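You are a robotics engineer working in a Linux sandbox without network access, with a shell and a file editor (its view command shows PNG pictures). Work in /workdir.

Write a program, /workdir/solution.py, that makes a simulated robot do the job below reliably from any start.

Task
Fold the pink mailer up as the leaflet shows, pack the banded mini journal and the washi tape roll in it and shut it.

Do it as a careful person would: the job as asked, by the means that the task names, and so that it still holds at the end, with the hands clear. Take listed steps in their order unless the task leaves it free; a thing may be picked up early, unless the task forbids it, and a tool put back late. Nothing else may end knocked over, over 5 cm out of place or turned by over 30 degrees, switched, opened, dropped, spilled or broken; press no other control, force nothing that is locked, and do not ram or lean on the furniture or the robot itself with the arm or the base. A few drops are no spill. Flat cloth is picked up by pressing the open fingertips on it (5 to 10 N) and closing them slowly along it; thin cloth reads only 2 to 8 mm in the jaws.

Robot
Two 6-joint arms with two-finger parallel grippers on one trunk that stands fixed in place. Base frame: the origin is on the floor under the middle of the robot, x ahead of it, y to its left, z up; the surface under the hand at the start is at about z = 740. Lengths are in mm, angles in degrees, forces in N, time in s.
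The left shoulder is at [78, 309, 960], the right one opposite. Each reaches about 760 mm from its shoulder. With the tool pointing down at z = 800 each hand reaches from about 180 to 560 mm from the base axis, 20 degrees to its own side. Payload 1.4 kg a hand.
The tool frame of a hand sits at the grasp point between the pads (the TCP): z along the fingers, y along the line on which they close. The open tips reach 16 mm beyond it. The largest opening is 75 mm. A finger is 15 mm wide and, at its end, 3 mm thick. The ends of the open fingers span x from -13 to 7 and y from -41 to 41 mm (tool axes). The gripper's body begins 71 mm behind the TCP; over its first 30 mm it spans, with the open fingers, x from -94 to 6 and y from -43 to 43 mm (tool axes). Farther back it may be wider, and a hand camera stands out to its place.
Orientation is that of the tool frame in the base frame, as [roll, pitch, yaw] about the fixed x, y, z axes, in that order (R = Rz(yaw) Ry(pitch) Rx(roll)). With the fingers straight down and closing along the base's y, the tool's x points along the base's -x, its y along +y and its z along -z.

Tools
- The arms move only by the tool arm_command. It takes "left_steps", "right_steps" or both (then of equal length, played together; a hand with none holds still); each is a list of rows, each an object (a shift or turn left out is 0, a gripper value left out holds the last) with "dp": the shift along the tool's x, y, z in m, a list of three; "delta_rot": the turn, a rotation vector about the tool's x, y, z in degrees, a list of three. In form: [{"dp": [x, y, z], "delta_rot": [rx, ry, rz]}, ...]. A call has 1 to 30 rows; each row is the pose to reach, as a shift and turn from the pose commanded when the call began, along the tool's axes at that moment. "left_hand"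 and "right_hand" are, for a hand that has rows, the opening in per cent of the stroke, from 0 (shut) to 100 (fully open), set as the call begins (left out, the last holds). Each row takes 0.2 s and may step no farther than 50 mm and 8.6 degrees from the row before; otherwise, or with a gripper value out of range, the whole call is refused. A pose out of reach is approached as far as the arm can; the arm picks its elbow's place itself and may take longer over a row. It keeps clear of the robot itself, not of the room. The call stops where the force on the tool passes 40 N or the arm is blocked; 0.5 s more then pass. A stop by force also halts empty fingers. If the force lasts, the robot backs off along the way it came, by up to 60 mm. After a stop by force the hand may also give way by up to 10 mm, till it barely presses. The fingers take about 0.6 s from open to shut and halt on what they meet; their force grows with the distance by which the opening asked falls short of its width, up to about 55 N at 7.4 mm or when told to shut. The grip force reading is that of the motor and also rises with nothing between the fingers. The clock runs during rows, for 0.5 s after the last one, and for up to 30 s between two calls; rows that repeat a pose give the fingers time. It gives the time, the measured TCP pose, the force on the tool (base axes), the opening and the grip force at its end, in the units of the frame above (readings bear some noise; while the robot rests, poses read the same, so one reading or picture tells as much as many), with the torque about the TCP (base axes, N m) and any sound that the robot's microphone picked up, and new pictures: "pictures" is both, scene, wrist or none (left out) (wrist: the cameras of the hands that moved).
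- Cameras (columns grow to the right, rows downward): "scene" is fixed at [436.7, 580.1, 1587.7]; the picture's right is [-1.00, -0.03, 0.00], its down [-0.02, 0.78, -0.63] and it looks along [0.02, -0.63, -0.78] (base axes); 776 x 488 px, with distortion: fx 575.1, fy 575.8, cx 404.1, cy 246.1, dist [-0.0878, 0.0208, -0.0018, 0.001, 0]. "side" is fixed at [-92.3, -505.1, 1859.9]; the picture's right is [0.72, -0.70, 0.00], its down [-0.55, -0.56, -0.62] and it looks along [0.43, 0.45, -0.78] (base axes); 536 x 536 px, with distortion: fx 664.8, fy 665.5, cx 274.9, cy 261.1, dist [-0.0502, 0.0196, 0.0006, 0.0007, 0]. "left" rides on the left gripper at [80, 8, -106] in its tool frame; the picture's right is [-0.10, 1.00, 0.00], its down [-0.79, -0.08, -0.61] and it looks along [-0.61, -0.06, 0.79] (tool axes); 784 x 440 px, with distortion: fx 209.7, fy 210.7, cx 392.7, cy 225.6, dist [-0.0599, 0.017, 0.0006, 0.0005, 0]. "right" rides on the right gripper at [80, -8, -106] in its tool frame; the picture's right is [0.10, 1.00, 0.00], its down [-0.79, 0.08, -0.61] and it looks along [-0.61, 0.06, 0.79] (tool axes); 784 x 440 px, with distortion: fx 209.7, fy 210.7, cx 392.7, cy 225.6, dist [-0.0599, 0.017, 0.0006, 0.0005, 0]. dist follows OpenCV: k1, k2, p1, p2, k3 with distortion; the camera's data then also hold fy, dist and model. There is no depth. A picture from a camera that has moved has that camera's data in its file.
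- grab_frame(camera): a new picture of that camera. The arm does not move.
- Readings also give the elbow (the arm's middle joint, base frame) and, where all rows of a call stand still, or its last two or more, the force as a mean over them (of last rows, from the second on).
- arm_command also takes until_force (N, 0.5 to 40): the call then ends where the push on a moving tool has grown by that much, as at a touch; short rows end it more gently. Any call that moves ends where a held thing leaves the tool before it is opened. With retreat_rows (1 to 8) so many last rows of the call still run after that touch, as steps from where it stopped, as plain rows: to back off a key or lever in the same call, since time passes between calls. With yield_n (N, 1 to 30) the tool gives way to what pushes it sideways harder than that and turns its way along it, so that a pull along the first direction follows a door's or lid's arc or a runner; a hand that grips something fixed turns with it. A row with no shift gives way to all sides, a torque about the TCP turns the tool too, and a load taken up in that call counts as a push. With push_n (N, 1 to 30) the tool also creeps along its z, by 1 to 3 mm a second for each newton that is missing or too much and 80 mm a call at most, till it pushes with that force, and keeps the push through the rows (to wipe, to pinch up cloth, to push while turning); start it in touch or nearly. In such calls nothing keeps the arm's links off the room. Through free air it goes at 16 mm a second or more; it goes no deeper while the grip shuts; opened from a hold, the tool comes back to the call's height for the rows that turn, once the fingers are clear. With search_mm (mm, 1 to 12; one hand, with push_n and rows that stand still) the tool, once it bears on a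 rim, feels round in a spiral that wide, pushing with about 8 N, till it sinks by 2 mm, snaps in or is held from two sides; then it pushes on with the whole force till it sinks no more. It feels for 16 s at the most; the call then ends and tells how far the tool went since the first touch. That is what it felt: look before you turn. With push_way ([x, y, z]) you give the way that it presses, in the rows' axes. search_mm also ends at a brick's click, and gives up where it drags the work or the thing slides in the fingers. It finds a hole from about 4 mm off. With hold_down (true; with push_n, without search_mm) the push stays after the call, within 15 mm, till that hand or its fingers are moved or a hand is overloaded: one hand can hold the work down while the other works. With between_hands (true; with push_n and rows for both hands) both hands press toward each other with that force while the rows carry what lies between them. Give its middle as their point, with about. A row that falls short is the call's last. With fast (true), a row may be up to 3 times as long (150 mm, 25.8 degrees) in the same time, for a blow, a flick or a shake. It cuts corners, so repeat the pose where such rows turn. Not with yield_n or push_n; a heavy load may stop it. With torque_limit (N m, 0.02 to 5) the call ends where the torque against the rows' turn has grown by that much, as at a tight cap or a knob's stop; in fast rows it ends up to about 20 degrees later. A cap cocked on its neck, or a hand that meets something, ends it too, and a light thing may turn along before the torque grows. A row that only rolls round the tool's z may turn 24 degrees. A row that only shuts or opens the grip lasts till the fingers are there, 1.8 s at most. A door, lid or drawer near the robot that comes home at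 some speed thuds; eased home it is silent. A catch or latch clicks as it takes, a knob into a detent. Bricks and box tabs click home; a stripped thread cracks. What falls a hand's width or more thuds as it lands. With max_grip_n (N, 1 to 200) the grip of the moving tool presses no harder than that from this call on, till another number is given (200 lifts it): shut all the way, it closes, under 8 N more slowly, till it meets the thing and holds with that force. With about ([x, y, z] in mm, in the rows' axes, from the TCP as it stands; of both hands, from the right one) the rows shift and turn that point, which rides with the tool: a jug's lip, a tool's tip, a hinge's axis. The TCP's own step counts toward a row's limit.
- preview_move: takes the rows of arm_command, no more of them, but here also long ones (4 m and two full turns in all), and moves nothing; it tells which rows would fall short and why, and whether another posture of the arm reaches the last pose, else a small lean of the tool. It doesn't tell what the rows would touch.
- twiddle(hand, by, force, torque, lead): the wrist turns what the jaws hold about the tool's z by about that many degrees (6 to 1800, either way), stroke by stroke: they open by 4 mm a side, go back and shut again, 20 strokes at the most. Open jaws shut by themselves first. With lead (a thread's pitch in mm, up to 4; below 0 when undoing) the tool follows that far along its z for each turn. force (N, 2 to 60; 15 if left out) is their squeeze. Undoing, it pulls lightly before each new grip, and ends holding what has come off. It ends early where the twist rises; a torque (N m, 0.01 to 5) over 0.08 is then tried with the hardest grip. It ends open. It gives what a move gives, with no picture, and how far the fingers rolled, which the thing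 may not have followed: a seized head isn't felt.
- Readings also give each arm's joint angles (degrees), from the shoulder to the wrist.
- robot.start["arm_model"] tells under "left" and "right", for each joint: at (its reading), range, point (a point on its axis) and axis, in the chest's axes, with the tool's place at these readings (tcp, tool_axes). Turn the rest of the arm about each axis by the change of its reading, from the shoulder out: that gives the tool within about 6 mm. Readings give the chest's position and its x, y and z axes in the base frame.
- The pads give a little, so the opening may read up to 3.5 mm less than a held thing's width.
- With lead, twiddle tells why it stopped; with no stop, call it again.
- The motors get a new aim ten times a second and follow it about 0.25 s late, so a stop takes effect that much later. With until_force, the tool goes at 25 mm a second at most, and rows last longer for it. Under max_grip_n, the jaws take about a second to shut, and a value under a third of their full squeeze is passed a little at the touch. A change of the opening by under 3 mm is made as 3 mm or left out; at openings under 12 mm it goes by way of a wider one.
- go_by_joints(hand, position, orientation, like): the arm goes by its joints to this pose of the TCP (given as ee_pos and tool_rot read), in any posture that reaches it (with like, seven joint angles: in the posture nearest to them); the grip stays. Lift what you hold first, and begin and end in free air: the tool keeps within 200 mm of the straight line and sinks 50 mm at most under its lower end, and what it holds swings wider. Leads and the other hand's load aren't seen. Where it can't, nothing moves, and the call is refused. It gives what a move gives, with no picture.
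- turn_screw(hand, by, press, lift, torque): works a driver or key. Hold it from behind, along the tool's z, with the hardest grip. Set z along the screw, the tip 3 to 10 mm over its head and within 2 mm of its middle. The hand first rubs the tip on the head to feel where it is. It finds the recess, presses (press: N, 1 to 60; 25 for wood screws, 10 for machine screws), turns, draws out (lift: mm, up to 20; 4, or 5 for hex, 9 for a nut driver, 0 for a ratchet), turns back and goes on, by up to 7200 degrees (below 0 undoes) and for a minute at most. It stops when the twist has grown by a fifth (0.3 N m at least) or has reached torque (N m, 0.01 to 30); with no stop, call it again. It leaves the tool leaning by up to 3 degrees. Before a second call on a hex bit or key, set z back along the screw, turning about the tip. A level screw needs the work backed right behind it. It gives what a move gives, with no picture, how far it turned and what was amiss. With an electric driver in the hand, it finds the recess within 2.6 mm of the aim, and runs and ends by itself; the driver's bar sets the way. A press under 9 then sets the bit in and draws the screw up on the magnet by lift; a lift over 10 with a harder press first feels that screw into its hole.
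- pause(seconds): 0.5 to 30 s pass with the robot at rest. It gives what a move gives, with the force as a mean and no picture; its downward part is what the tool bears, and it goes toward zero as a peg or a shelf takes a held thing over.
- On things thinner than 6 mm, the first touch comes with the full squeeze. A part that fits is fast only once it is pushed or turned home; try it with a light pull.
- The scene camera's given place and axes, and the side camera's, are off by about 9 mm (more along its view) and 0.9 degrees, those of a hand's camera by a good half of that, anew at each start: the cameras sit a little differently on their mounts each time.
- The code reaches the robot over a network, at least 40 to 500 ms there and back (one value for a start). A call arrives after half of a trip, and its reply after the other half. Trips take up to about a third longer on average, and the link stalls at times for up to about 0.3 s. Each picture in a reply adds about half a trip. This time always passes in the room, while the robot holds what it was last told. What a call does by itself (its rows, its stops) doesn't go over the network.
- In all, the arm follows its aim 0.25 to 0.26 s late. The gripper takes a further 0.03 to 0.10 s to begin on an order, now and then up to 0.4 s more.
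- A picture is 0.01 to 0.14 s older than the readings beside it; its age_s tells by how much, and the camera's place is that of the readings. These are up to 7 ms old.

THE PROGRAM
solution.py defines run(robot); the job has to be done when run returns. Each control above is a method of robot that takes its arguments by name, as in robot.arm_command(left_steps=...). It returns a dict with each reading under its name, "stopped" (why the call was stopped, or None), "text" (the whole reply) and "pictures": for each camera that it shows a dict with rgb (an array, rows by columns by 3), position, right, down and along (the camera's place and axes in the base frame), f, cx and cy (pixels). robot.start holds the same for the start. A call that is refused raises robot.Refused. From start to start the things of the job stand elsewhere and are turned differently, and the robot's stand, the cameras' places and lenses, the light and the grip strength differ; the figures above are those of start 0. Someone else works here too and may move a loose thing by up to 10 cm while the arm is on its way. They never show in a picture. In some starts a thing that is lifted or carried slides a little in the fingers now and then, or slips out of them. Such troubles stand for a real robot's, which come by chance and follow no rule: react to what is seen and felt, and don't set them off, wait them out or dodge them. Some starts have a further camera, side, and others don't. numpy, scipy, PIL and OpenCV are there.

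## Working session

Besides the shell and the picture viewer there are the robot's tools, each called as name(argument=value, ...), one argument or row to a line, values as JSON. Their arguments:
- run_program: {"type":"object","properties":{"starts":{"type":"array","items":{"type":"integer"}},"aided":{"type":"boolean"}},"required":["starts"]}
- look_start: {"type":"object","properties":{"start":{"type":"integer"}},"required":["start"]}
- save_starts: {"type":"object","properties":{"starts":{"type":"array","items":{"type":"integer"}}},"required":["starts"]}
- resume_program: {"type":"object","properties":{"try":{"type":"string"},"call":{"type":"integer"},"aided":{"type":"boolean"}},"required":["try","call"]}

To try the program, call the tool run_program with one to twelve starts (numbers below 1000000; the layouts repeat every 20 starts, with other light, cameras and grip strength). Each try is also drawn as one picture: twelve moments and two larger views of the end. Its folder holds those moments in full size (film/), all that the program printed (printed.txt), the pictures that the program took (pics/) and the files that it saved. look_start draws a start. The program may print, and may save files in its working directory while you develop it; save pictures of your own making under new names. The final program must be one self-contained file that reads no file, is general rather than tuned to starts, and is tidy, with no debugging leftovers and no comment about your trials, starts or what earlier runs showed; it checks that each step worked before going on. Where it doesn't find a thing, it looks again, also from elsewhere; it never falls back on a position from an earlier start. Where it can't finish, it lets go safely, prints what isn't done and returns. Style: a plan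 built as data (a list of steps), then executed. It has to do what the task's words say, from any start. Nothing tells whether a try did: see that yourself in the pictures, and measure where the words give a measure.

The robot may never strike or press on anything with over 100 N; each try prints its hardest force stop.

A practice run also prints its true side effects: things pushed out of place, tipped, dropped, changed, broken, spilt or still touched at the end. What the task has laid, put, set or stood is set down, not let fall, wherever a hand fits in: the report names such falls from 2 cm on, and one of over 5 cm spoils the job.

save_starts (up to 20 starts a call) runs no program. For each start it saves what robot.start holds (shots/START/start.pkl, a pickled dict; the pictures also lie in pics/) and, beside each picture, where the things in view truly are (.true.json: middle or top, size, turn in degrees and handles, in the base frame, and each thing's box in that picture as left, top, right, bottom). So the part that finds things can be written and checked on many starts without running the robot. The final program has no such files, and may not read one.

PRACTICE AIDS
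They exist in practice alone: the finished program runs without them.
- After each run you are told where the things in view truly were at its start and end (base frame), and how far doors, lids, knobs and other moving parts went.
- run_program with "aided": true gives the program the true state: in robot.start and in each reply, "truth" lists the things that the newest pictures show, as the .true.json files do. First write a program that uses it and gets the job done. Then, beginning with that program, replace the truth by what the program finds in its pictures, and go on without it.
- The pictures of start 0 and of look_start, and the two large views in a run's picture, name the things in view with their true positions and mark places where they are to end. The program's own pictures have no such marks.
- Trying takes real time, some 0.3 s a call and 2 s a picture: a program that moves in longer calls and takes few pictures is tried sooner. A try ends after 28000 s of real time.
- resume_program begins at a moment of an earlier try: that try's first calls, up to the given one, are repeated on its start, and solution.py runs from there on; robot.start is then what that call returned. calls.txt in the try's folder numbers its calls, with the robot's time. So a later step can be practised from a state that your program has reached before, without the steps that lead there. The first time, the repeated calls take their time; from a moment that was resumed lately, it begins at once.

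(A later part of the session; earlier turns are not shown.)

```bash
cd /workdir; ls; wc -l src/*.py plan.py dry.py; cat mk.sh go.sh
```

```text
D2.pkl
a2.py
a2b.py
a3.py
box.py
c1.py
c2.py
c3.py
c4.py
c5.py
cal0.pkl
cal13.pkl
common.py
dry.py
e.py
e1.py
e10.py
e11.py
e12.py
e13.py
e14.py
e15.py
e16.py
e17.py
e18.py
e19.py
e2.py
e20.py
e21.py
e22.py
e23.py
e24.py
e25.py
e26.py
e27.py
e28.py
e29.py
e3.py
e30.py
e31.py
e32.py
e33.py
e34.py
e35.py
e36.py
e4.py
e5.py
e6.py
e7.py
e8.py
e9.py
err0.pkl
err13.pkl
explib.py
feas.py
feas2.py
g1.py
geo.py
go.sh
guardS.pkl
kin.py
l1.py
l2.py
l3.py
l4.py
lay.py
layouts.pkl
lib0.py
mk.sh
mont.py
o1.py
o10.py
o11.py
o2.py
o3.py
o4.py
o5.py
o6.py
o7.py
o8.py
o9.py
ol.py
opt.py
pics
plan.py
prof.py
rect.py
runs
s1.py
s10.py
s11.py
s12.py
s13.py
s14.py
s15.py
s16.py
s17.py
s18.py
s19.py
s2.py
s20.py
s21.py
s22.py
s3.py
s4.py
s5.py
s6.py
s7.py
s8.py
s9.py
scan.py
shots
solution.py
src
src_ctx12
src_ctx7
src_ctx9
start0
t1.py
t2.py
t3.py
t4.py
v
v1.py
vis0.py
vlib.py
xl.py
  368 src/a_core.py
  119 src/b_model.py
  191 src/c_vision.py
  543 src/d_skills.py
   77 src/dev.py
   19 src/old_nick.py
   44 src/old_pry.py
  212 src/old_skills4.py
   44 plan.py
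   83 dry.py
 1700 total
#!/bin/sh
cd /workdir; cat src/a_core.py src/b_model.py src/d_skills.py src/dev.py $1 > solution.py; python3 -c "import solution"
#!/bin/sh
# go.sh eN.py TRY CALL first [last]
cd /workdir; cat $1 > e.py
if [ "$2" = "-" ]; then st=None; else st="('$2',$3)"; fi
echo "def run(robot): play(robot,STEPS,$st,'$4'${5:+,'$5'})" >> e.py; ./mk.sh e.py
```

```bash
cd /workdir; cat src/a_core.py
```

```text
import re
from itertools import product

import cv2
import numpy as np
from scipy.linalg import block_diag
from scipy.optimize import least_squares
from scipy.spatial import cKDTree
from scipy.spatial.transform import Rotation

TABLE = 740.0
HANDS = ('left', 'right')
SIDE = {'left': -1, 'right': 1}
OTHER = {'left': 'right', 'right': 'left'}


class Trouble(Exception):
    """A step did not go as it should."""


# ---------------------------------------------------------------- frames

def rot(x=0.0, y=0.0, z=0.0):
    """Rigid motion that turns by a rotation vector in degrees."""
    T = np.eye(4)
    T[:3, :3] = cv2.Rodrigues(np.radians([x, y, z]))[0]
    return T


def shift(x=0.0, y=0.0, z=0.0):
    T = np.eye(4)
    T[:3, 3] = x, y, z
    return T


def turn_of(T):
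    return np.degrees(Rotation.from_matrix(T[..., :3, :3]).as_rotvec())


def nudged(T, step):
    """T shifted by step[:3] and turned about its own origin by step[3:], both along the outer axes."""
    return shift(*(T[:3, 3] + step[:3])) @ rot(*step[3:]) @ shift(*-T[:3, 3]) @ T


def gap(A, B):
    """The step that nudges A onto B."""
    return np.r_[B[:3, 3] - A[:3, 3], turn_of(B[:3, :3] @ A[:3, :3].T)]


def apply(T, points):
    return np.asarray(points, float) @ T[:3, :3].T + T[:3, 3]


def on_table(x, y, yaw):
    return shift(x, y, TABLE) @ rot(z=yaw)


def place_of(T):
    return np.array([T[0, 3], T[1, 3], np.degrees(np.arctan2(T[1, 0], T[0, 0]))])


def sin(degrees):
    return np.sin(np.radians(degrees))


def cos(degrees):
    return np.cos(np.radians(degrees))


inv = np.linalg.inv


# ---------------------------------------------------------------- the arms

DOWN = np.diag([-1.0, 1, -1, 1])
JOINT_LOW = np.array([-148, -88, 2, -88, 2, -118.0])
JOINT_HIGH = np.array([173, 118, 175, 88, 178, 118.0])
JOINT_REST = np.array([0, 0, 90, 90, 90, 0.0])
STIFFNESS = np.array([80, 80, 80, 10, 10, 10.0]) * 1000
FLEX = np.array([0.05, 0.05, 0.05, 0.43, 0.6, 0.43]) / 1000
PIVOTS = np.array([[60, 0, 919.1], [80, 0, 960], [80, 0, 1224], [325, 0, 1284], [325, 0, 1210], [325, 0, 1210]])
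TCP_AT_REST = np.array([281, 0, 1043.7])
WRIST = np.array([-44, 0, -166.3])
TIP = np.array([7.0, 0, 16])
BEAM = np.array([[-100, -400, 800], [172, 400, 895]])
STROKE = 75.0


def forward(hand, q):
    """Tool pose at joint angles q, with each joint's pivot and axis."""
    s = -SIDE[hand]
    axes = np.array([[0, 0, -s], [0, 1, 0], [0, 1, 0], [0, 1, 0], [s, 0, 0], [0, 0, s]], float)
    T, pivots, turned = np.eye(4), [], []
    for pivot, axis, angle in zip(PIVOTS + [0, 300 * s, 0], axes, q - JOINT_REST):
        pivots.append(apply(T, pivot))
        turned.append(T[:3, :3] @ axis)
        T = T @ shift(*pivot) @ rot(*axis * angle) @ shift(*-pivot)
    return T @ shift(*TCP_AT_REST + [0, 300 * s, 0]) @ DOWN, np.array(pivots), np.array(turned)


def inverse(hand, T):
    """Joint angles for tool poses T, and the reach that the arm has to spare there."""
    s = -SIDE[hand]
    R = T[..., :3, :3]
    wrist = T[..., :3, 3] + R @ WRIST - [60, 300 * s, 960]
    swing = np.arctan2(wrist[..., 1], wrist[..., 0])
    c, n = np.cos(swing)[..., None], np.sin(swing)[..., None]
    Q = R @ DOWN[:3, :3]
    out, across = c * Q[..., 0, :] + n * Q[..., 1, :], c * Q[..., 1, :] - n * Q[..., 0, :]
    pitch = np.arctan2(out[..., 2], Q[..., 2, 2])
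    x = np.hypot(wrist[..., 0], wrist[..., 1]) - 20 + 74 * np.sin(pitch)
    z = wrist[..., 2] + 74 * np.cos(pitch)
    upper, fore, span = 264, np.hypot(245, 60), np.hypot(x, z)
    bend = np.arccos(np.clip((span ** 2 - upper ** 2 - fore ** 2) / (2 * upper * fore), -1, 1))
    shoulder = np.arctan2(x, z) - np.arctan2(fore * np.sin(bend), upper + fore * np.cos(bend))
    elbow = bend + np.arctan2(60, 245)
    q = [-s * swing, shoulder, elbow, pitch - shoulder - elbow + np.pi,
         np.pi / 2 - s * np.arcsin(np.clip(across[..., 2], -1, 1)), s * np.arctan2(across[..., 0], across[..., 1])]
    return np.degrees(np.stack(q, -1)), upper + fore - span


def joint_torques(hand, q, push):
    """The torques in N mm with which the joints exert the wrench push, and those that the arm's weight puts on them."""
    T, pivots, axes = forward(hand, q)
    weights = ((12, pivots[1:3].mean(0), 2), (8.3, pivots[2:4].mean(0), 3), (8, pivots[4], 4), (6, apply(T, [-44, 0, -90]), 6))
    moments = sum(np.cross(at - pivots, [0, 0, -weight]) * (np.arange(6) < joints)[:, None] for weight, at, joints in weights)
    return np.sum(axes * (np.cross(T[:3, 3] - pivots, push[:3]) + push[3:]), 1), np.sum(axes * moments, 1)


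def hand_shape(width):
    """The gripper, its camera and the wrist as balls (x, y, z, radius) in the tool frame."""
    balls = []
    for z, back, thick in ((14, -2, 3), (7, -11, 4), (0, -20, 5), (-11, -35, 8), (-22, -50, 12), (-33, -98, 15), (-48, -98, 20)):
        r = thick / 2
        for x in np.linspace(back + r, 7 - r, 2 + int((7 - back) / 12)):
            balls += [(x, s * (width / 2 + r), z - r + 2, r) for s in (-1, 1)]
    balls += [(x, y, -86, 16) for x in np.linspace(-80, -8, 4) for y in np.linspace(-29, 29, 4)]
    balls += [(x, 0, -120, 8) for x in (5, 20, 35, 50, 65)]
    return np.array(balls + [(86, 0, -118, 19), (-44, 0, -125, 34), (-44, 0, -166, 42)])


def arm_shape(hand, q, width):
    T, pivots, axes = forward(hand, q)
    balls = hand_shape(width)
    balls[:, :3] = apply(T, balls[:, :3])
    motor = [np.r_[pivots[4] + axes[4] * -SIDE[hand] * k, 36] for k in (35, 65)]
    forearm = [np.r_[pivots[3] + (pivots[2] - pivots[3]) * k, 40] for k in np.linspace(0, 1, 6)]
    return np.vstack([balls, motor, forearm])


def off_beam(points):
    return np.linalg.norm(np.maximum(0, np.maximum(BEAM[0] - points, points - BEAM[1])), axis=-1)


def leeway(hand, poses):
    """How easily an arm takes all these poses, in degrees or the like; below zero it can't."""
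    poses = np.asarray(poses)
    q, spare = inverse(hand, poses)
    balls = hand_shape(40)[-25:]
    points = np.einsum('...ij,kj->...ki', poses[..., :3, :3], balls[:, :3]) + poses[..., None, :3, 3]
    return min((q - JOINT_LOW).min(), (JOINT_HIGH - q).min(), spare.min() / 2, (off_beam(points) - balls[:, 3]).min() / 3)


class Arm:
    """What is known of one arm: its calibration, its last command and its last readings."""

    def __init__(self, hand, reply):
        self.hand = hand
        self.calibrate(np.zeros(18))
        self.lag = np.zeros(6)
        self.read(reply)
        self.forget()
        self.command[:3, :3] = DOWN[:3, :3]

    def calibrate(self, errors):
        """errors: of the arm's foot, of its joints' zeros and of its camera's mount, six of each."""
        foot = shift(*PIVOTS[0] - [0, 300 * SIDE[self.hand], 0])
        self.errors, self.zero = errors, errors[6:12]
        self.foot, self.mount = nudged(foot, errors[:6]) @ inv(foot), nudged(np.eye(4), errors[12:])

    def read(self, reply):
        self.reading = shift(*reply[self.hand + '_ee_pos'])
        self.reading[:3, :3] = Rotation.from_euler('xyz', reply[self.hand + '_tool_rot'], degrees=True).as_matrix()
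        self.q = inverse(self.hand, self.reading)[0]
        self.width = reply[self.hand + '_width']
        self.force = np.array(reply[self.hand + '_contact_force'])

    def forget(self):
        """Take the place where the arm stands as its command."""
        self.push = np.zeros(6)
        self.command, self.aim = self.reading.copy(), self.pose

    def bend(self, q, push):
        exerted, weight = joint_torques(self.hand, q, push)
        return self.zero + FLEX * (weight - exerted)

    def place(self, q, push=np.zeros(6)):
        """Where the tool truly is when the joints read q."""
        return self.foot @ forward(self.hand, q + self.bend(q, push))[0]

    def joints(self, T, push=np.zeros(6)):
        """What the joints read when the tool truly is at T."""
        q = inverse(self.hand, inv(self.foot) @ T)[0]
        return q - self.bend(q, push)

    @property
    def pose(self):
        return self.place(self.q, self.push)

    def pushed(self, force):
        """The waypoint where the tool is aimed, with force added to its push."""
        return self.aim, self.push + pushing(self.aim, force)[1]

    def order(self, aim, push):
        """The command under which the soft joints hold the tool at aim while it exerts the wrench push."""
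        q = self.joints(aim, push)
        q = q + np.degrees(joint_torques(self.hand, q, push)[0] / STIFFNESS) + self.lag
        return forward(self.hand, np.clip(q, JOINT_LOW, JOINT_HIGH))[0]


def pushing(T, force, at=TIP):
    """A waypoint where the tool exerts force (base axes) at its point at."""
    force = np.asarray(force, float)
    return T, np.r_[force, np.cross(T[:3, :3] @ at, force)]


class Rig:
    """Moves the two arms in true base coordinates."""

    def __init__(self, robot):
        self.robot = robot
        self.reply = robot.start
        self.clicks = 0
        self.arms = {hand: Arm(hand, robot.start) for hand in HANDS}

    def __getitem__(self, hand):
        return self.arms[hand]

    def take(self, reply):
        self.reply = reply
        self.clicks += sum(line.count('click') for line in reply['text'].splitlines() if line.startswith('heard'))
        for arm in self.arms.values():
            arm.read(reply)

    def wait(self, seconds):
        self.take(self.robot.pause(seconds=seconds))

    def rows(self, paths, speed, spin):
        """Cut the paths, which have equally many waypoints, into rows (command, aim, push) that keep time."""
        rows = {hand: [(self[hand].command, self[hand].aim, self[hand].push)] for hand in paths}
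        for points in zip(*paths.values()):
            legs, count = {}, 1
            for hand, point in zip(paths, points):
                command, aim, push = rows[hand][-1]
                goal, wrench = point if isinstance(point, tuple) else (point, np.zeros(6))
                step, pace = gap(aim, goal), gap(command, self[hand].order(goal, wrench))
                count = max(np.linalg.norm(step[:3]) / (0.2 * speed), np.linalg.norm(step[3:]) / (0.2 * spin),
                            np.linalg.norm(pace[:3]) / min(40, 8 + 0.2 * speed), np.linalg.norm(pace[3:]) / 7, count)
                legs[hand] = aim, step, push, wrench, gap(self[hand].order(aim, push), command)
            for k in np.linspace(0, 1, int(np.ceil(count)) + 1)[1:]:
                for hand, (aim, step, push, wrench, slack) in legs.items():
                    T, w = nudged(aim, step * k), push + (wrench - push) * k
                    rows[hand].append((nudged(self[hand].order(T, w), slack * (1 - k)), T, w))
        return {hand: part[1:] for hand, part in rows.items()}

    def move(self, paths, speed=100, spin=30, dwell=0, width=None, **options):
        """Follow waypoints {hand: [pose or pushing(...)]} in straight lines; True if nothing stopped the arms."""
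        longest = max(map(len, paths.values()))
        rows = self.rows({hand: path + path[-1:] * (longest - len(path)) for hand, path in paths.items()}, speed, spin)
        count = max(map(len, rows.values()))
        for hand, part in rows.items():
            rows[hand] = part + part[-1:] * dwell
            if width is not None:
                options[hand + '_hand'] = float(np.clip(width / STROKE * 100, 0, 100))
        for first in range(0, count + dwell, 30):
            for hand, part in rows.items():
                steps = [inv(self[hand].command) @ row[0] for row in part[first:first + 30]]
                options[hand + '_steps'] = [{'dp': (D[:3, 3] / 1000).tolist(), 'delta_rot': turn_of(D).tolist()} for D in steps]
            self.take(self.robot.arm_command(**options))
            for hand, part in rows.items():
                self[hand].command, self[hand].aim, self[hand].push = part[first:first + 30][-1]
            why = self.reply['stopped']
            if why or 'out of reach' in self.reply['text']:
                self.recover(rows)
                if why and 'left the tool' in why:
                    done = min(first + int(re.search(r'row (\d+)', why + ' row 1').group(1)), count + dwell) - 1
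                    return self.move({hand: [row[1:] for row in part[done:]] for hand, part in rows.items()}, speed, spin)
                return False
        return True

    def recover(self, moved):
        """After a stop all commands lapse: a hand that stood pressing presses again."""
        lapsed = [arm for arm in self.arms.values() if self.reply['stopped'] or arm.hand in moved]
        pressing = {arm.hand: [(arm.aim, arm.push)] for arm in lapsed if arm.hand not in moved and arm.push.any()}
        for arm in lapsed:
            arm.forget()
        if pressing:
            reply = self.reply
            self.move(pressing, speed=60)
            self.reply = reply

    def learn_lag(self, hand, gain=0.8):
        arm = self[hand]
        miss = arm.joints(arm.aim, arm.push) - arm.q
        arm.lag = np.clip(arm.lag + gain * miss, -5, 5)
        return np.linalg.norm(apply(arm.pose, TIP) - apply(arm.aim, TIP))

    def settle(self, hand, within=1.5):
        """In free air, bring the fingertips to where they are aimed."""
        for _ in range(3):
            if self.learn_lag(hand) < within:
                break
            self.move({hand: [self[hand].aim]})

    def clearance(self, hand, path, things):
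        """At each of the joint angles in path, the room that the arm has from things, the table, the beam and the other arm."""
        other = self[OTHER[hand]]
        far, room = arm_shape(other.hand, inverse(other.hand, other.pose)[0], other.width), []
        for q in path:
            balls = arm_shape(hand, q, self[hand].width)
            at, radius = balls[:, :3], balls[:, 3]
            between = np.linalg.norm(at[:, None] - far[:, :3], axis=2) - far[:, 3] - 15
            room.append(np.min([things.query(at)[0], at[:, 2] - TABLE - 5, off_beam(at), between.min(1)] - radius, 1))
        return np.array(room)

    def route(self, hand, goal, things):
        """Joint angles along a way to goal that keeps clear, or at least as clear as its ends are."""
        start, things, out = self[hand].aim, cKDTree(things), -SIDE[hand]
        ends = [inverse(hand, T)[0] for T in (start, goal)]
        first, last = self.clearance(hand, ends, things) - 2

        def detours(T):
            moves = [(0, 0, 0), (0, 0, 35), -45 * T[:3, 2], (0, 50 * out, 35), (0, 0, 80), (0, 90 * out, 60), (30, 0, 140),
                     (-50, 60 * out, 120), (20, 140 * out, 120), (0, 60 * out, 220)]
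            return [(np.abs(m).sum(), inverse(hand, shift(*m) @ T)[0]) for m in moves if not any(m) or leeway(hand, [shift(*m) @ T]) > 0]

        best = None
        for (_, a), (_, b) in sorted(product(detours(start), detours(goal)), key=lambda pair: pair[0][0] + pair[1][0]):
            knots = ends[0], a, b, ends[1]
            path = [q for p, r in zip(knots, knots[1:]) for q in np.linspace(p, r, 1 + int(np.ceil(np.abs(r - p).max() / 3)))[1:]]
            path = path or ends[1:]
            gone = np.cumsum(np.abs(np.diff([ends[0]] + path, axis=0)).max(1))[:, None]
            wanted = np.minimum(18, np.minimum(first + gone / 2, last + (gone[-1] - gone) / 2))
            lack = (wanted - self.clearance(hand, path, things)).max()
            if best is None or lack < best[0]:
                best = lack, path
            if lack <= 0:
                break
        (best[0] > 0 or min(*first, *last) < 0) and print('  route lack %.0f' % best[0], first + 2, last + 2)  #dev
        return best[1]

    def travel(self, goals, things, width=None):
        """Take the hands through free air to the poses {hand: pose}."""
        paths = {}
        for hand, goal in goals.items():
            if leeway(hand, [goal]) < -4:
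                raise Trouble('the %s hand cannot reach its place' % hand)
            path = [forward(hand, q)[0] for q in self.route(hand, goal, things)]
            paths[hand], last = [], self[hand].aim
            for T, following in zip(path, path[1:] + [None]):
                step = None if following is None else gap(last, following)
                if step is None or np.linalg.norm(step[:3]) > 38 or np.linalg.norm(step[3:]) > 7:
                    paths[hand].append(T)
                    last = T
        if not self.move(paths, speed=200, spin=36, width=width):
            raise Trouble('an arm was stopped on its way')
        for hand in goals:
            self.learn_lag(hand)
```

```bash
cd /workdir; cat src/b_model.py src/dev.py plan.py
```

```text
# ---------------------------------------------------------------- the mailer
# Its frame: origin in the middle of the floor, x to the right, y toward the lid.
# A panel's frame: x along its crease, y away from it, z out of its inner face.

CARD = 3.0


def crease(x, y, heading):
    return shift(x, y) @ rot(z=heading - 90)


def mirrored(half):
    return half + [(-x, y) for x, y in half[::-1]]


def panel_table():
    """name: (parent, crease in the parent's frame, outline)"""
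    ear = [(3.5, 0), (3.5, 45), (6.5, 48), (39.5, 48), (54.5, 22), (56, 0)]
    wing = [(3.5, 0), (6.5, 13), (16.5, 28), (32.5, 41), (45.5, 49.5), (75.5, 49.5), (92.5, 0)]
    table = {
        'floor': (None, shift(z=CARD / 2), mirrored([(88.3, -51.5), (88.3, 51.5)])),
        'front': ('floor', crease(0, -51.5, -90), mirrored([(85, 0), (85, 57.5), (10, 57.5), (7, 50.5), (2, 47.7)])),
        'back': ('floor', crease(0, 51.5, 90), mirrored([(85, 0), (85, 58)])),
        'lid': ('back', crease(0, 58, 90), mirrored([(77, 0), (77, 100)])),
        'flap': ('lid', crease(0, 100, 90), mirrored([(73, 0), (73, 31.5), (70.3, 41.5), (63, 48.8), (53, 51.5)]))}
    for side, s in SIDE.items():
        out = 90 - 90 * s
        table.update({
            side + ' front ear': ('front', crease(-85 * s, 0, 180 - out), [(s * x, y) for x, y in ear]),
            side + ' back ear': ('back', crease(85 * s, 0, out), [(-s * x, y) for x, y in ear]),
            side + ' wing': ('lid', crease(77 * s, 0, out), [(-s * x, y) for x, y in wing]),
            side + ' outer': ('floor', crease(88.3 * s, 0, out), mirrored([(53, 0), (53, 57.9)])),
            side + ' top': (side + ' outer', crease(0, 57.9, 90), mirrored([(49, 0), (49, 6.9)])),
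            side + ' inner': (side + ' top', crease(0, 6.9, 90), mirrored([(49, 0), (45.5, 56.9), (8.5, 56.9), (8.5, 59.9)]))})
    return table


PANELS = panel_table()
CREASES = [name for name in PANELS if name != 'floor']


def dots_on(outline, step=7):
    outline = np.array(outline, np.float32)
    grid = np.mgrid[-90:91:step, -52:101:step].reshape(2, -1).T
    inside = [p for p in grid if cv2.pointPolygonTest(outline, (float(p[0]), float(p[1])), False) > 0]
    rim = [p for a, b in zip(outline, np.roll(outline, 1, 0)) for p in np.linspace(a, b, 2 + int(np.linalg.norm(b - a) / step))]
    dots = np.array(inside + rim)
    return np.c_[dots, np.zeros(len(dots))]


CORNERS = {name: np.c_[outline, np.zeros(len(outline))] for name, (_, _, outline) in PANELS.items()}
DOTS = {name: dots_on(outline) for name, (_, _, outline) in PANELS.items()}


class Mailer:
    """Where the mailer lies and how far each crease is folded."""

    def __init__(self, frame, angles=None):
        self.frame = frame
        self.angles = dict(angles or dict.fromkeys(CREASES, 0.0))

    def folded(self, changes):
        return Mailer(self.frame, {**self.angles, **changes})

    def placed(self, x, y, yaw, pitch=0, roll=0, lift=0):
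        """The same mailer at a stance: its lowest corner is lift above the table."""
        box = Mailer(rot(z=yaw) @ rot(y=roll) @ rot(x=pitch), self.angles)
        box.frame = shift(x, y, TABLE + CARD / 2 + lift - box.corners()[:, 2].min()) @ box.frame
        return box

    def stance(self):
        pitch, roll, yaw = Rotation.from_matrix(self.frame[:3, :3]).as_euler('xyz', degrees=True)
        return np.array([*self.frame[:2, 3], yaw, pitch, roll, self.corners()[:, 2].min() - TABLE - CARD / 2])

    def toward(self, other, share):
        angles = {name: angle + share * (other.angles[name] - angle) for name, angle in self.angles.items()}
        return Mailer(self.frame, angles).placed(*self.stance() + share * (other.stance() - self.stance()))

    def hinge(self, name):
        """The frame that a panel would have with its own crease flat."""
        parent, place, _ = PANELS[name]
        return (self.frame if parent is None else self.panel(parent)) @ place

    def panel(self, name):
        return self.hinge(name) @ rot(x=self.angles.get(name, 0))

    def panels(self):
        frames = {None: self.frame}
        for name, (parent, place, _) in PANELS.items():
            frames[name] = frames[parent] @ place @ rot(x=self.angles.get(name, 0))
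        return frames

    def dots(self, table=DOTS):
        frames = self.panels()
        return np.vstack([apply(frames[name], table[name]) for name in PANELS])

    def corners(self):
        return self.dots(CORNERS)


def upright(angle, lean, camera):
    """Tool turn in a crease's frame: the fingers lie in the plane at angle about the crease, the wrist
    leans toward the camera's side by lean, and that side is +x or -x."""
    T = np.eye(4)
    T[:3, 2] = -camera * sin(lean), -cos(lean), 0
    T[:3, 0] = camera * cos(lean), -sin(lean), 0
    T[:3, 1] = np.cross(T[:3, 2], T[:3, 0])
    return rot(x=angle) @ T


def tip_at(point, turn, across=0.0):
    """Tool pose with a fingertip, across off the tool's middle, at point."""
    return shift(*point) @ turn @ shift(*-(TIP + [0, across, 0]))


def polar(along, radius, angle):
    return np.array([along, radius * cos(angle), radius * sin(angle)])


# ---------------------------------------------------------------- development only
import pickle, os
np.set_printoptions(precision=1, suppress=True, linewidth=200)
ERR0=pickle.load(open('/workdir/err0.pkl','rb'))
def things(r):
    t=r.get('truth')
    if isinstance(t,dict): t=t.get('things',t)
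    return {x['name']:x for x in t or []}
def tname(n):
    return 'pink mailer '+{'front':'front wall','back':'back wall','lid':'lid','flap':'tuck flap'}.get(n,n.replace('wing','lid wing').replace('outer','outer wall').replace('inner','inner wall').replace('top','wall top'))
def short(n): return ''.join(w[0] for w in n.split()) if ' ' in n else n
def true_box(t,box):
    from scipy.optimize import least_squares
    known=[n for n in CREASES if tname(n) in t]; ang={n:t[tname(n)]['now'] if n in known else box.angles[n] for n in CREASES}
    free=[n for n in CREASES if n not in known]
    def make(x): return Mailer(nudged(box.frame,x[:6]),{**ang,**{n:ang[n]+v for n,v in zip(free,x[6:])}})
    def res(x):
        M=make(x); P=M.panels(); r=[0.02*x]
        if 'pink mailer' in t: r.append(apply(M.frame,[0,0,1.5])-t['pink mailer']['centre']-[0,0,0.3])
        for n in known:
            c=t[tname(n)]; H=P[n]; p=np.array(c['pivot'])-H[:3,3]+[0,0,0.3]; ax=np.array(c['axis'])
            r+=[(p@H[:3,1:3])*0.7,60*np.cross(ax,H[:3,0])]
        return np.concatenate(r)
    return make(least_squares(res,np.zeros(6+len(free)),diff_step=None,x_scale=1).x),known
class Spy:
    """counts calls, logs replies"""
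    Refused=Exception
    def __init__(s,robot,n=0): s.r=robot; s.n=n; s.start=robot.start; s.log=[]; s.Refused=robot.Refused
    def __getattr__(s,k):
        def f(**a):
            r=getattr(s.r,k)(**a); s.n+=1; s.log.append((s.n,k,r))
            if r.get('stopped'): print(s.n,'STOP',r['stopped'][:70])
            for l in r['text'].split('\n'):
                if 'out of reach' in l or 'sound' in l or 'heard' in l: print(s.n,'!!',l[:150])
            return r
        return f
class DevJob(Job):
    def __init__(s,robot,state=None):
        Job.__init__(s,Spy(robot))
        if state:
            d=pickle.load(open('/workdir/runs/%s/st_%d.pkl'%state,'rb')); s.rig.robot.n=state[1]
            for h in HANDS: s.rig[h].__dict__.update(d[h])
            s.box=Mailer(d['frame'],d['angles']); s.__dict__.update(d['more'])
            for h in HANDS:
                if 'errors' not in d[h]:
                    a=s.rig[h]; q=inverse(h,a.aim)[0]-a.zero; a.calibrate(ERR0[h]); a.aim=a.place(q,a.push)
        else:
            t=things(robot.start)['pink mailer']; s.box=Mailer(on_table(*t['centre'][:2],t['yaw']))
            for h in HANDS: s.rig[h].calibrate(ERR0[h]); s.rig[h].aim=s.rig[h].pose
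    def mark(s,tag=''):
        n=s.rig.robot.n; d={h:s.rig[h].__dict__ for h in HANDS}
        d.update(frame=s.box.frame,angles=s.box.angles,more={k:v for k,v in s.__dict__.items() if k not in ('rig','box','seen','truth','items')})
        pickle.dump(d,open('st_%d.pkl'%n,'wb')); print('MARK',n,tag)
    def peek(s,tag='',hand=None,cam='scene',update=False,all=None):
        t={}
        for c in cam.split(): t.update(things(s.rig.robot.grab_frame(camera=c)))
        M,known=true_box(t,s.box); o=['%s%s%.0f'%(short(n),'=' if n in known else '~',M.angles[n]) for n in (all or CREASES) if all or abs(M.angles[n]-s.box.angles[n])>=2.5]
        d=gap(np.eye(4),inv(s.box.frame)@M.frame); s.seen=M; s.truth=t
        if np.abs(d).max()>=1.5: o.append('moved %s'%d.round().astype(int))
        if update: s.box=M
        for h in (hand or '').split():
            a=s.rig[h]; R=s.box.frame[:3,:3].T
            o.append('| err %s F %s w %.1f'%(R@(apply(a.pose,TIP)-apply(a.aim,TIP)),R@a.force,a.width))
        print(s.rig.robot.n,tag,' '.join(o))
    def show(s): print('   ',s.box.stance().round().astype(int),' '.join('%s=%.0f'%(short(n),a) for n,a in s.box.angles.items() if abs(a)>2))
    def look(s,*a,cam='scene',**k):
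        s.peek('look',cam=cam,update=True); st=s.box.stance()
        if np.abs(st[3:]).max()<1.6: s.box=s.box.placed(*st[:3])
        s.regrip()
    def dump(s): pickle.dump(s.rig.robot.log,open('log.pkl','wb'))
def play(robot,steps,state=None,first=None,last=None):
    j=DevJob(robot,state); names=[n for n,_ in steps]
    i0=names.index(first) if first else 0; i1=names.index(last)+1 if last else len(steps)
    for n,f in steps[i0:i1]:
        f(j); j.look(); j.mark(n); j.show()
P2=eval(__import__('os').environ.get('P2','(400,92,-87)'))
def s_hold1(j): j.pin_floor('right',10,-10,force=15)
def s_scoop1(j): j.scoop('left'); j.break_top('left'); j.unpin('right'); j.park('right')
def s_back(j):
    j.bring(j.box.placed(360,220,-98,35)); j.look()
    j.bite('right',*ear_grip('right','back',20),55,18)
    j.twist_wall('back',(357,130,-98,5,-7,86),[(360,220,-98,35)])
def s_front(j):
    j.bring(j.box.placed(365,222,-80,0,0,15),j.box.placed(368,225,-62,-33)); j.look()
    j.bite('right',*ear_grip('right','front',40),55,8)
    j.twist_wall('front',(340,115,-101,20,5,115),[(375,205,-90,0,0,30),(375,205,-90)])
def s_hold2(j): j.let_go('left'); j.look(); j.pin_floor('left',-30,-21)
def s_rbe(j): j.poke_ear('right','back')
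def s_rfe(j): j.poke_ear('right','front')
def s_scoop2(j): j.scoop('right'); j.break_top('right'); j.lift_wall('right')
def s_stand(j): j.stand_wall('right')
def s_lid(j): j.unpin('left'); j.look(); j.steady_back((378,200,-88))
def s_fr(j): j.right_front()
def s_roll(j): j.roll_wall('right')
def s_move(j):
    j.park('right'); B=j.box.folded({'lid':2}); j.bring(B.placed(*P2),press=-1); j.look(); j.rig.learn_lag('left'); j.bring(j.box.folded({'lid':0}).placed(*P2),press=-1); j.rig['left'].lag*=0.3; j.let_go('left',40,70)
def s_hold3(j): j.pin_floor('right',25,-15,60)
def s_lbe(j): j.poke_ear('left','back')
def s_lfe(j): j.poke_ear('left','front')
def s_lift(j): j.bite('left',*flap_grip('left'),30); j.lift_wall('left')
def s_stand2(j): j.stand_wall('left')
def s_hold4(j): j.unpin('right'); j.pin_wall('right',-12,85,35,35)
def s_roll2(j): j.roll_wall('left')
def items(j):
    t={'banded mini journal':{'centre':[508,-229],'yaw':-5},'washi tape roll':{'centre':[495,-323],'yaw':0}}
    if hasattr(j,'dump'): t.update(things(j.rig.robot.grab_frame(camera='scene')))
    a,b=t['banded mini journal'],t['washi tape roll']
    j.items={'journal':Item(shift(z=4)@on_table(*a['centre'][:2],a['yaw']),53,(0,180),17,35),'tape':Item(shift(z=4)@on_table(*b['centre'][:2],a['yaw']),42,range(0,360,15),2,10)}
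def s_pack1(j): j.unpin('right'); j.park('left'); items(j); j.pack('tape',32)
def s_pack2(j): items(j); j.pack('journal',-26)
def s_hold5(j): j.pin_contents('right',80,41,29)
def s_wing1(j): j.fold_wing('left')
def s_hold6(j): j.unpin('right'); j.park('right'); j.pin_contents('left',68,30,31)
def s_wing2(j): j.fold_wing('right')
def s_hold7(j): j.unpin('left'); j.pin_wall('left',-5,54,48,-59)
def s_bend(j): j.bend_tuck('right')
def s_shut(j): j.shut_lid('right')
def s_end(j): j.park('right'); j.unpin('left'); j.park('left'); [(j.peek('late',all=['lid','flap'],cam='right'),j.rig.wait(t)) for t in (10,20,30,30,30,1)]
STEPS=[(n[2:],f) for n,f in list(globals().items()) if n.startswith('s_')]
```

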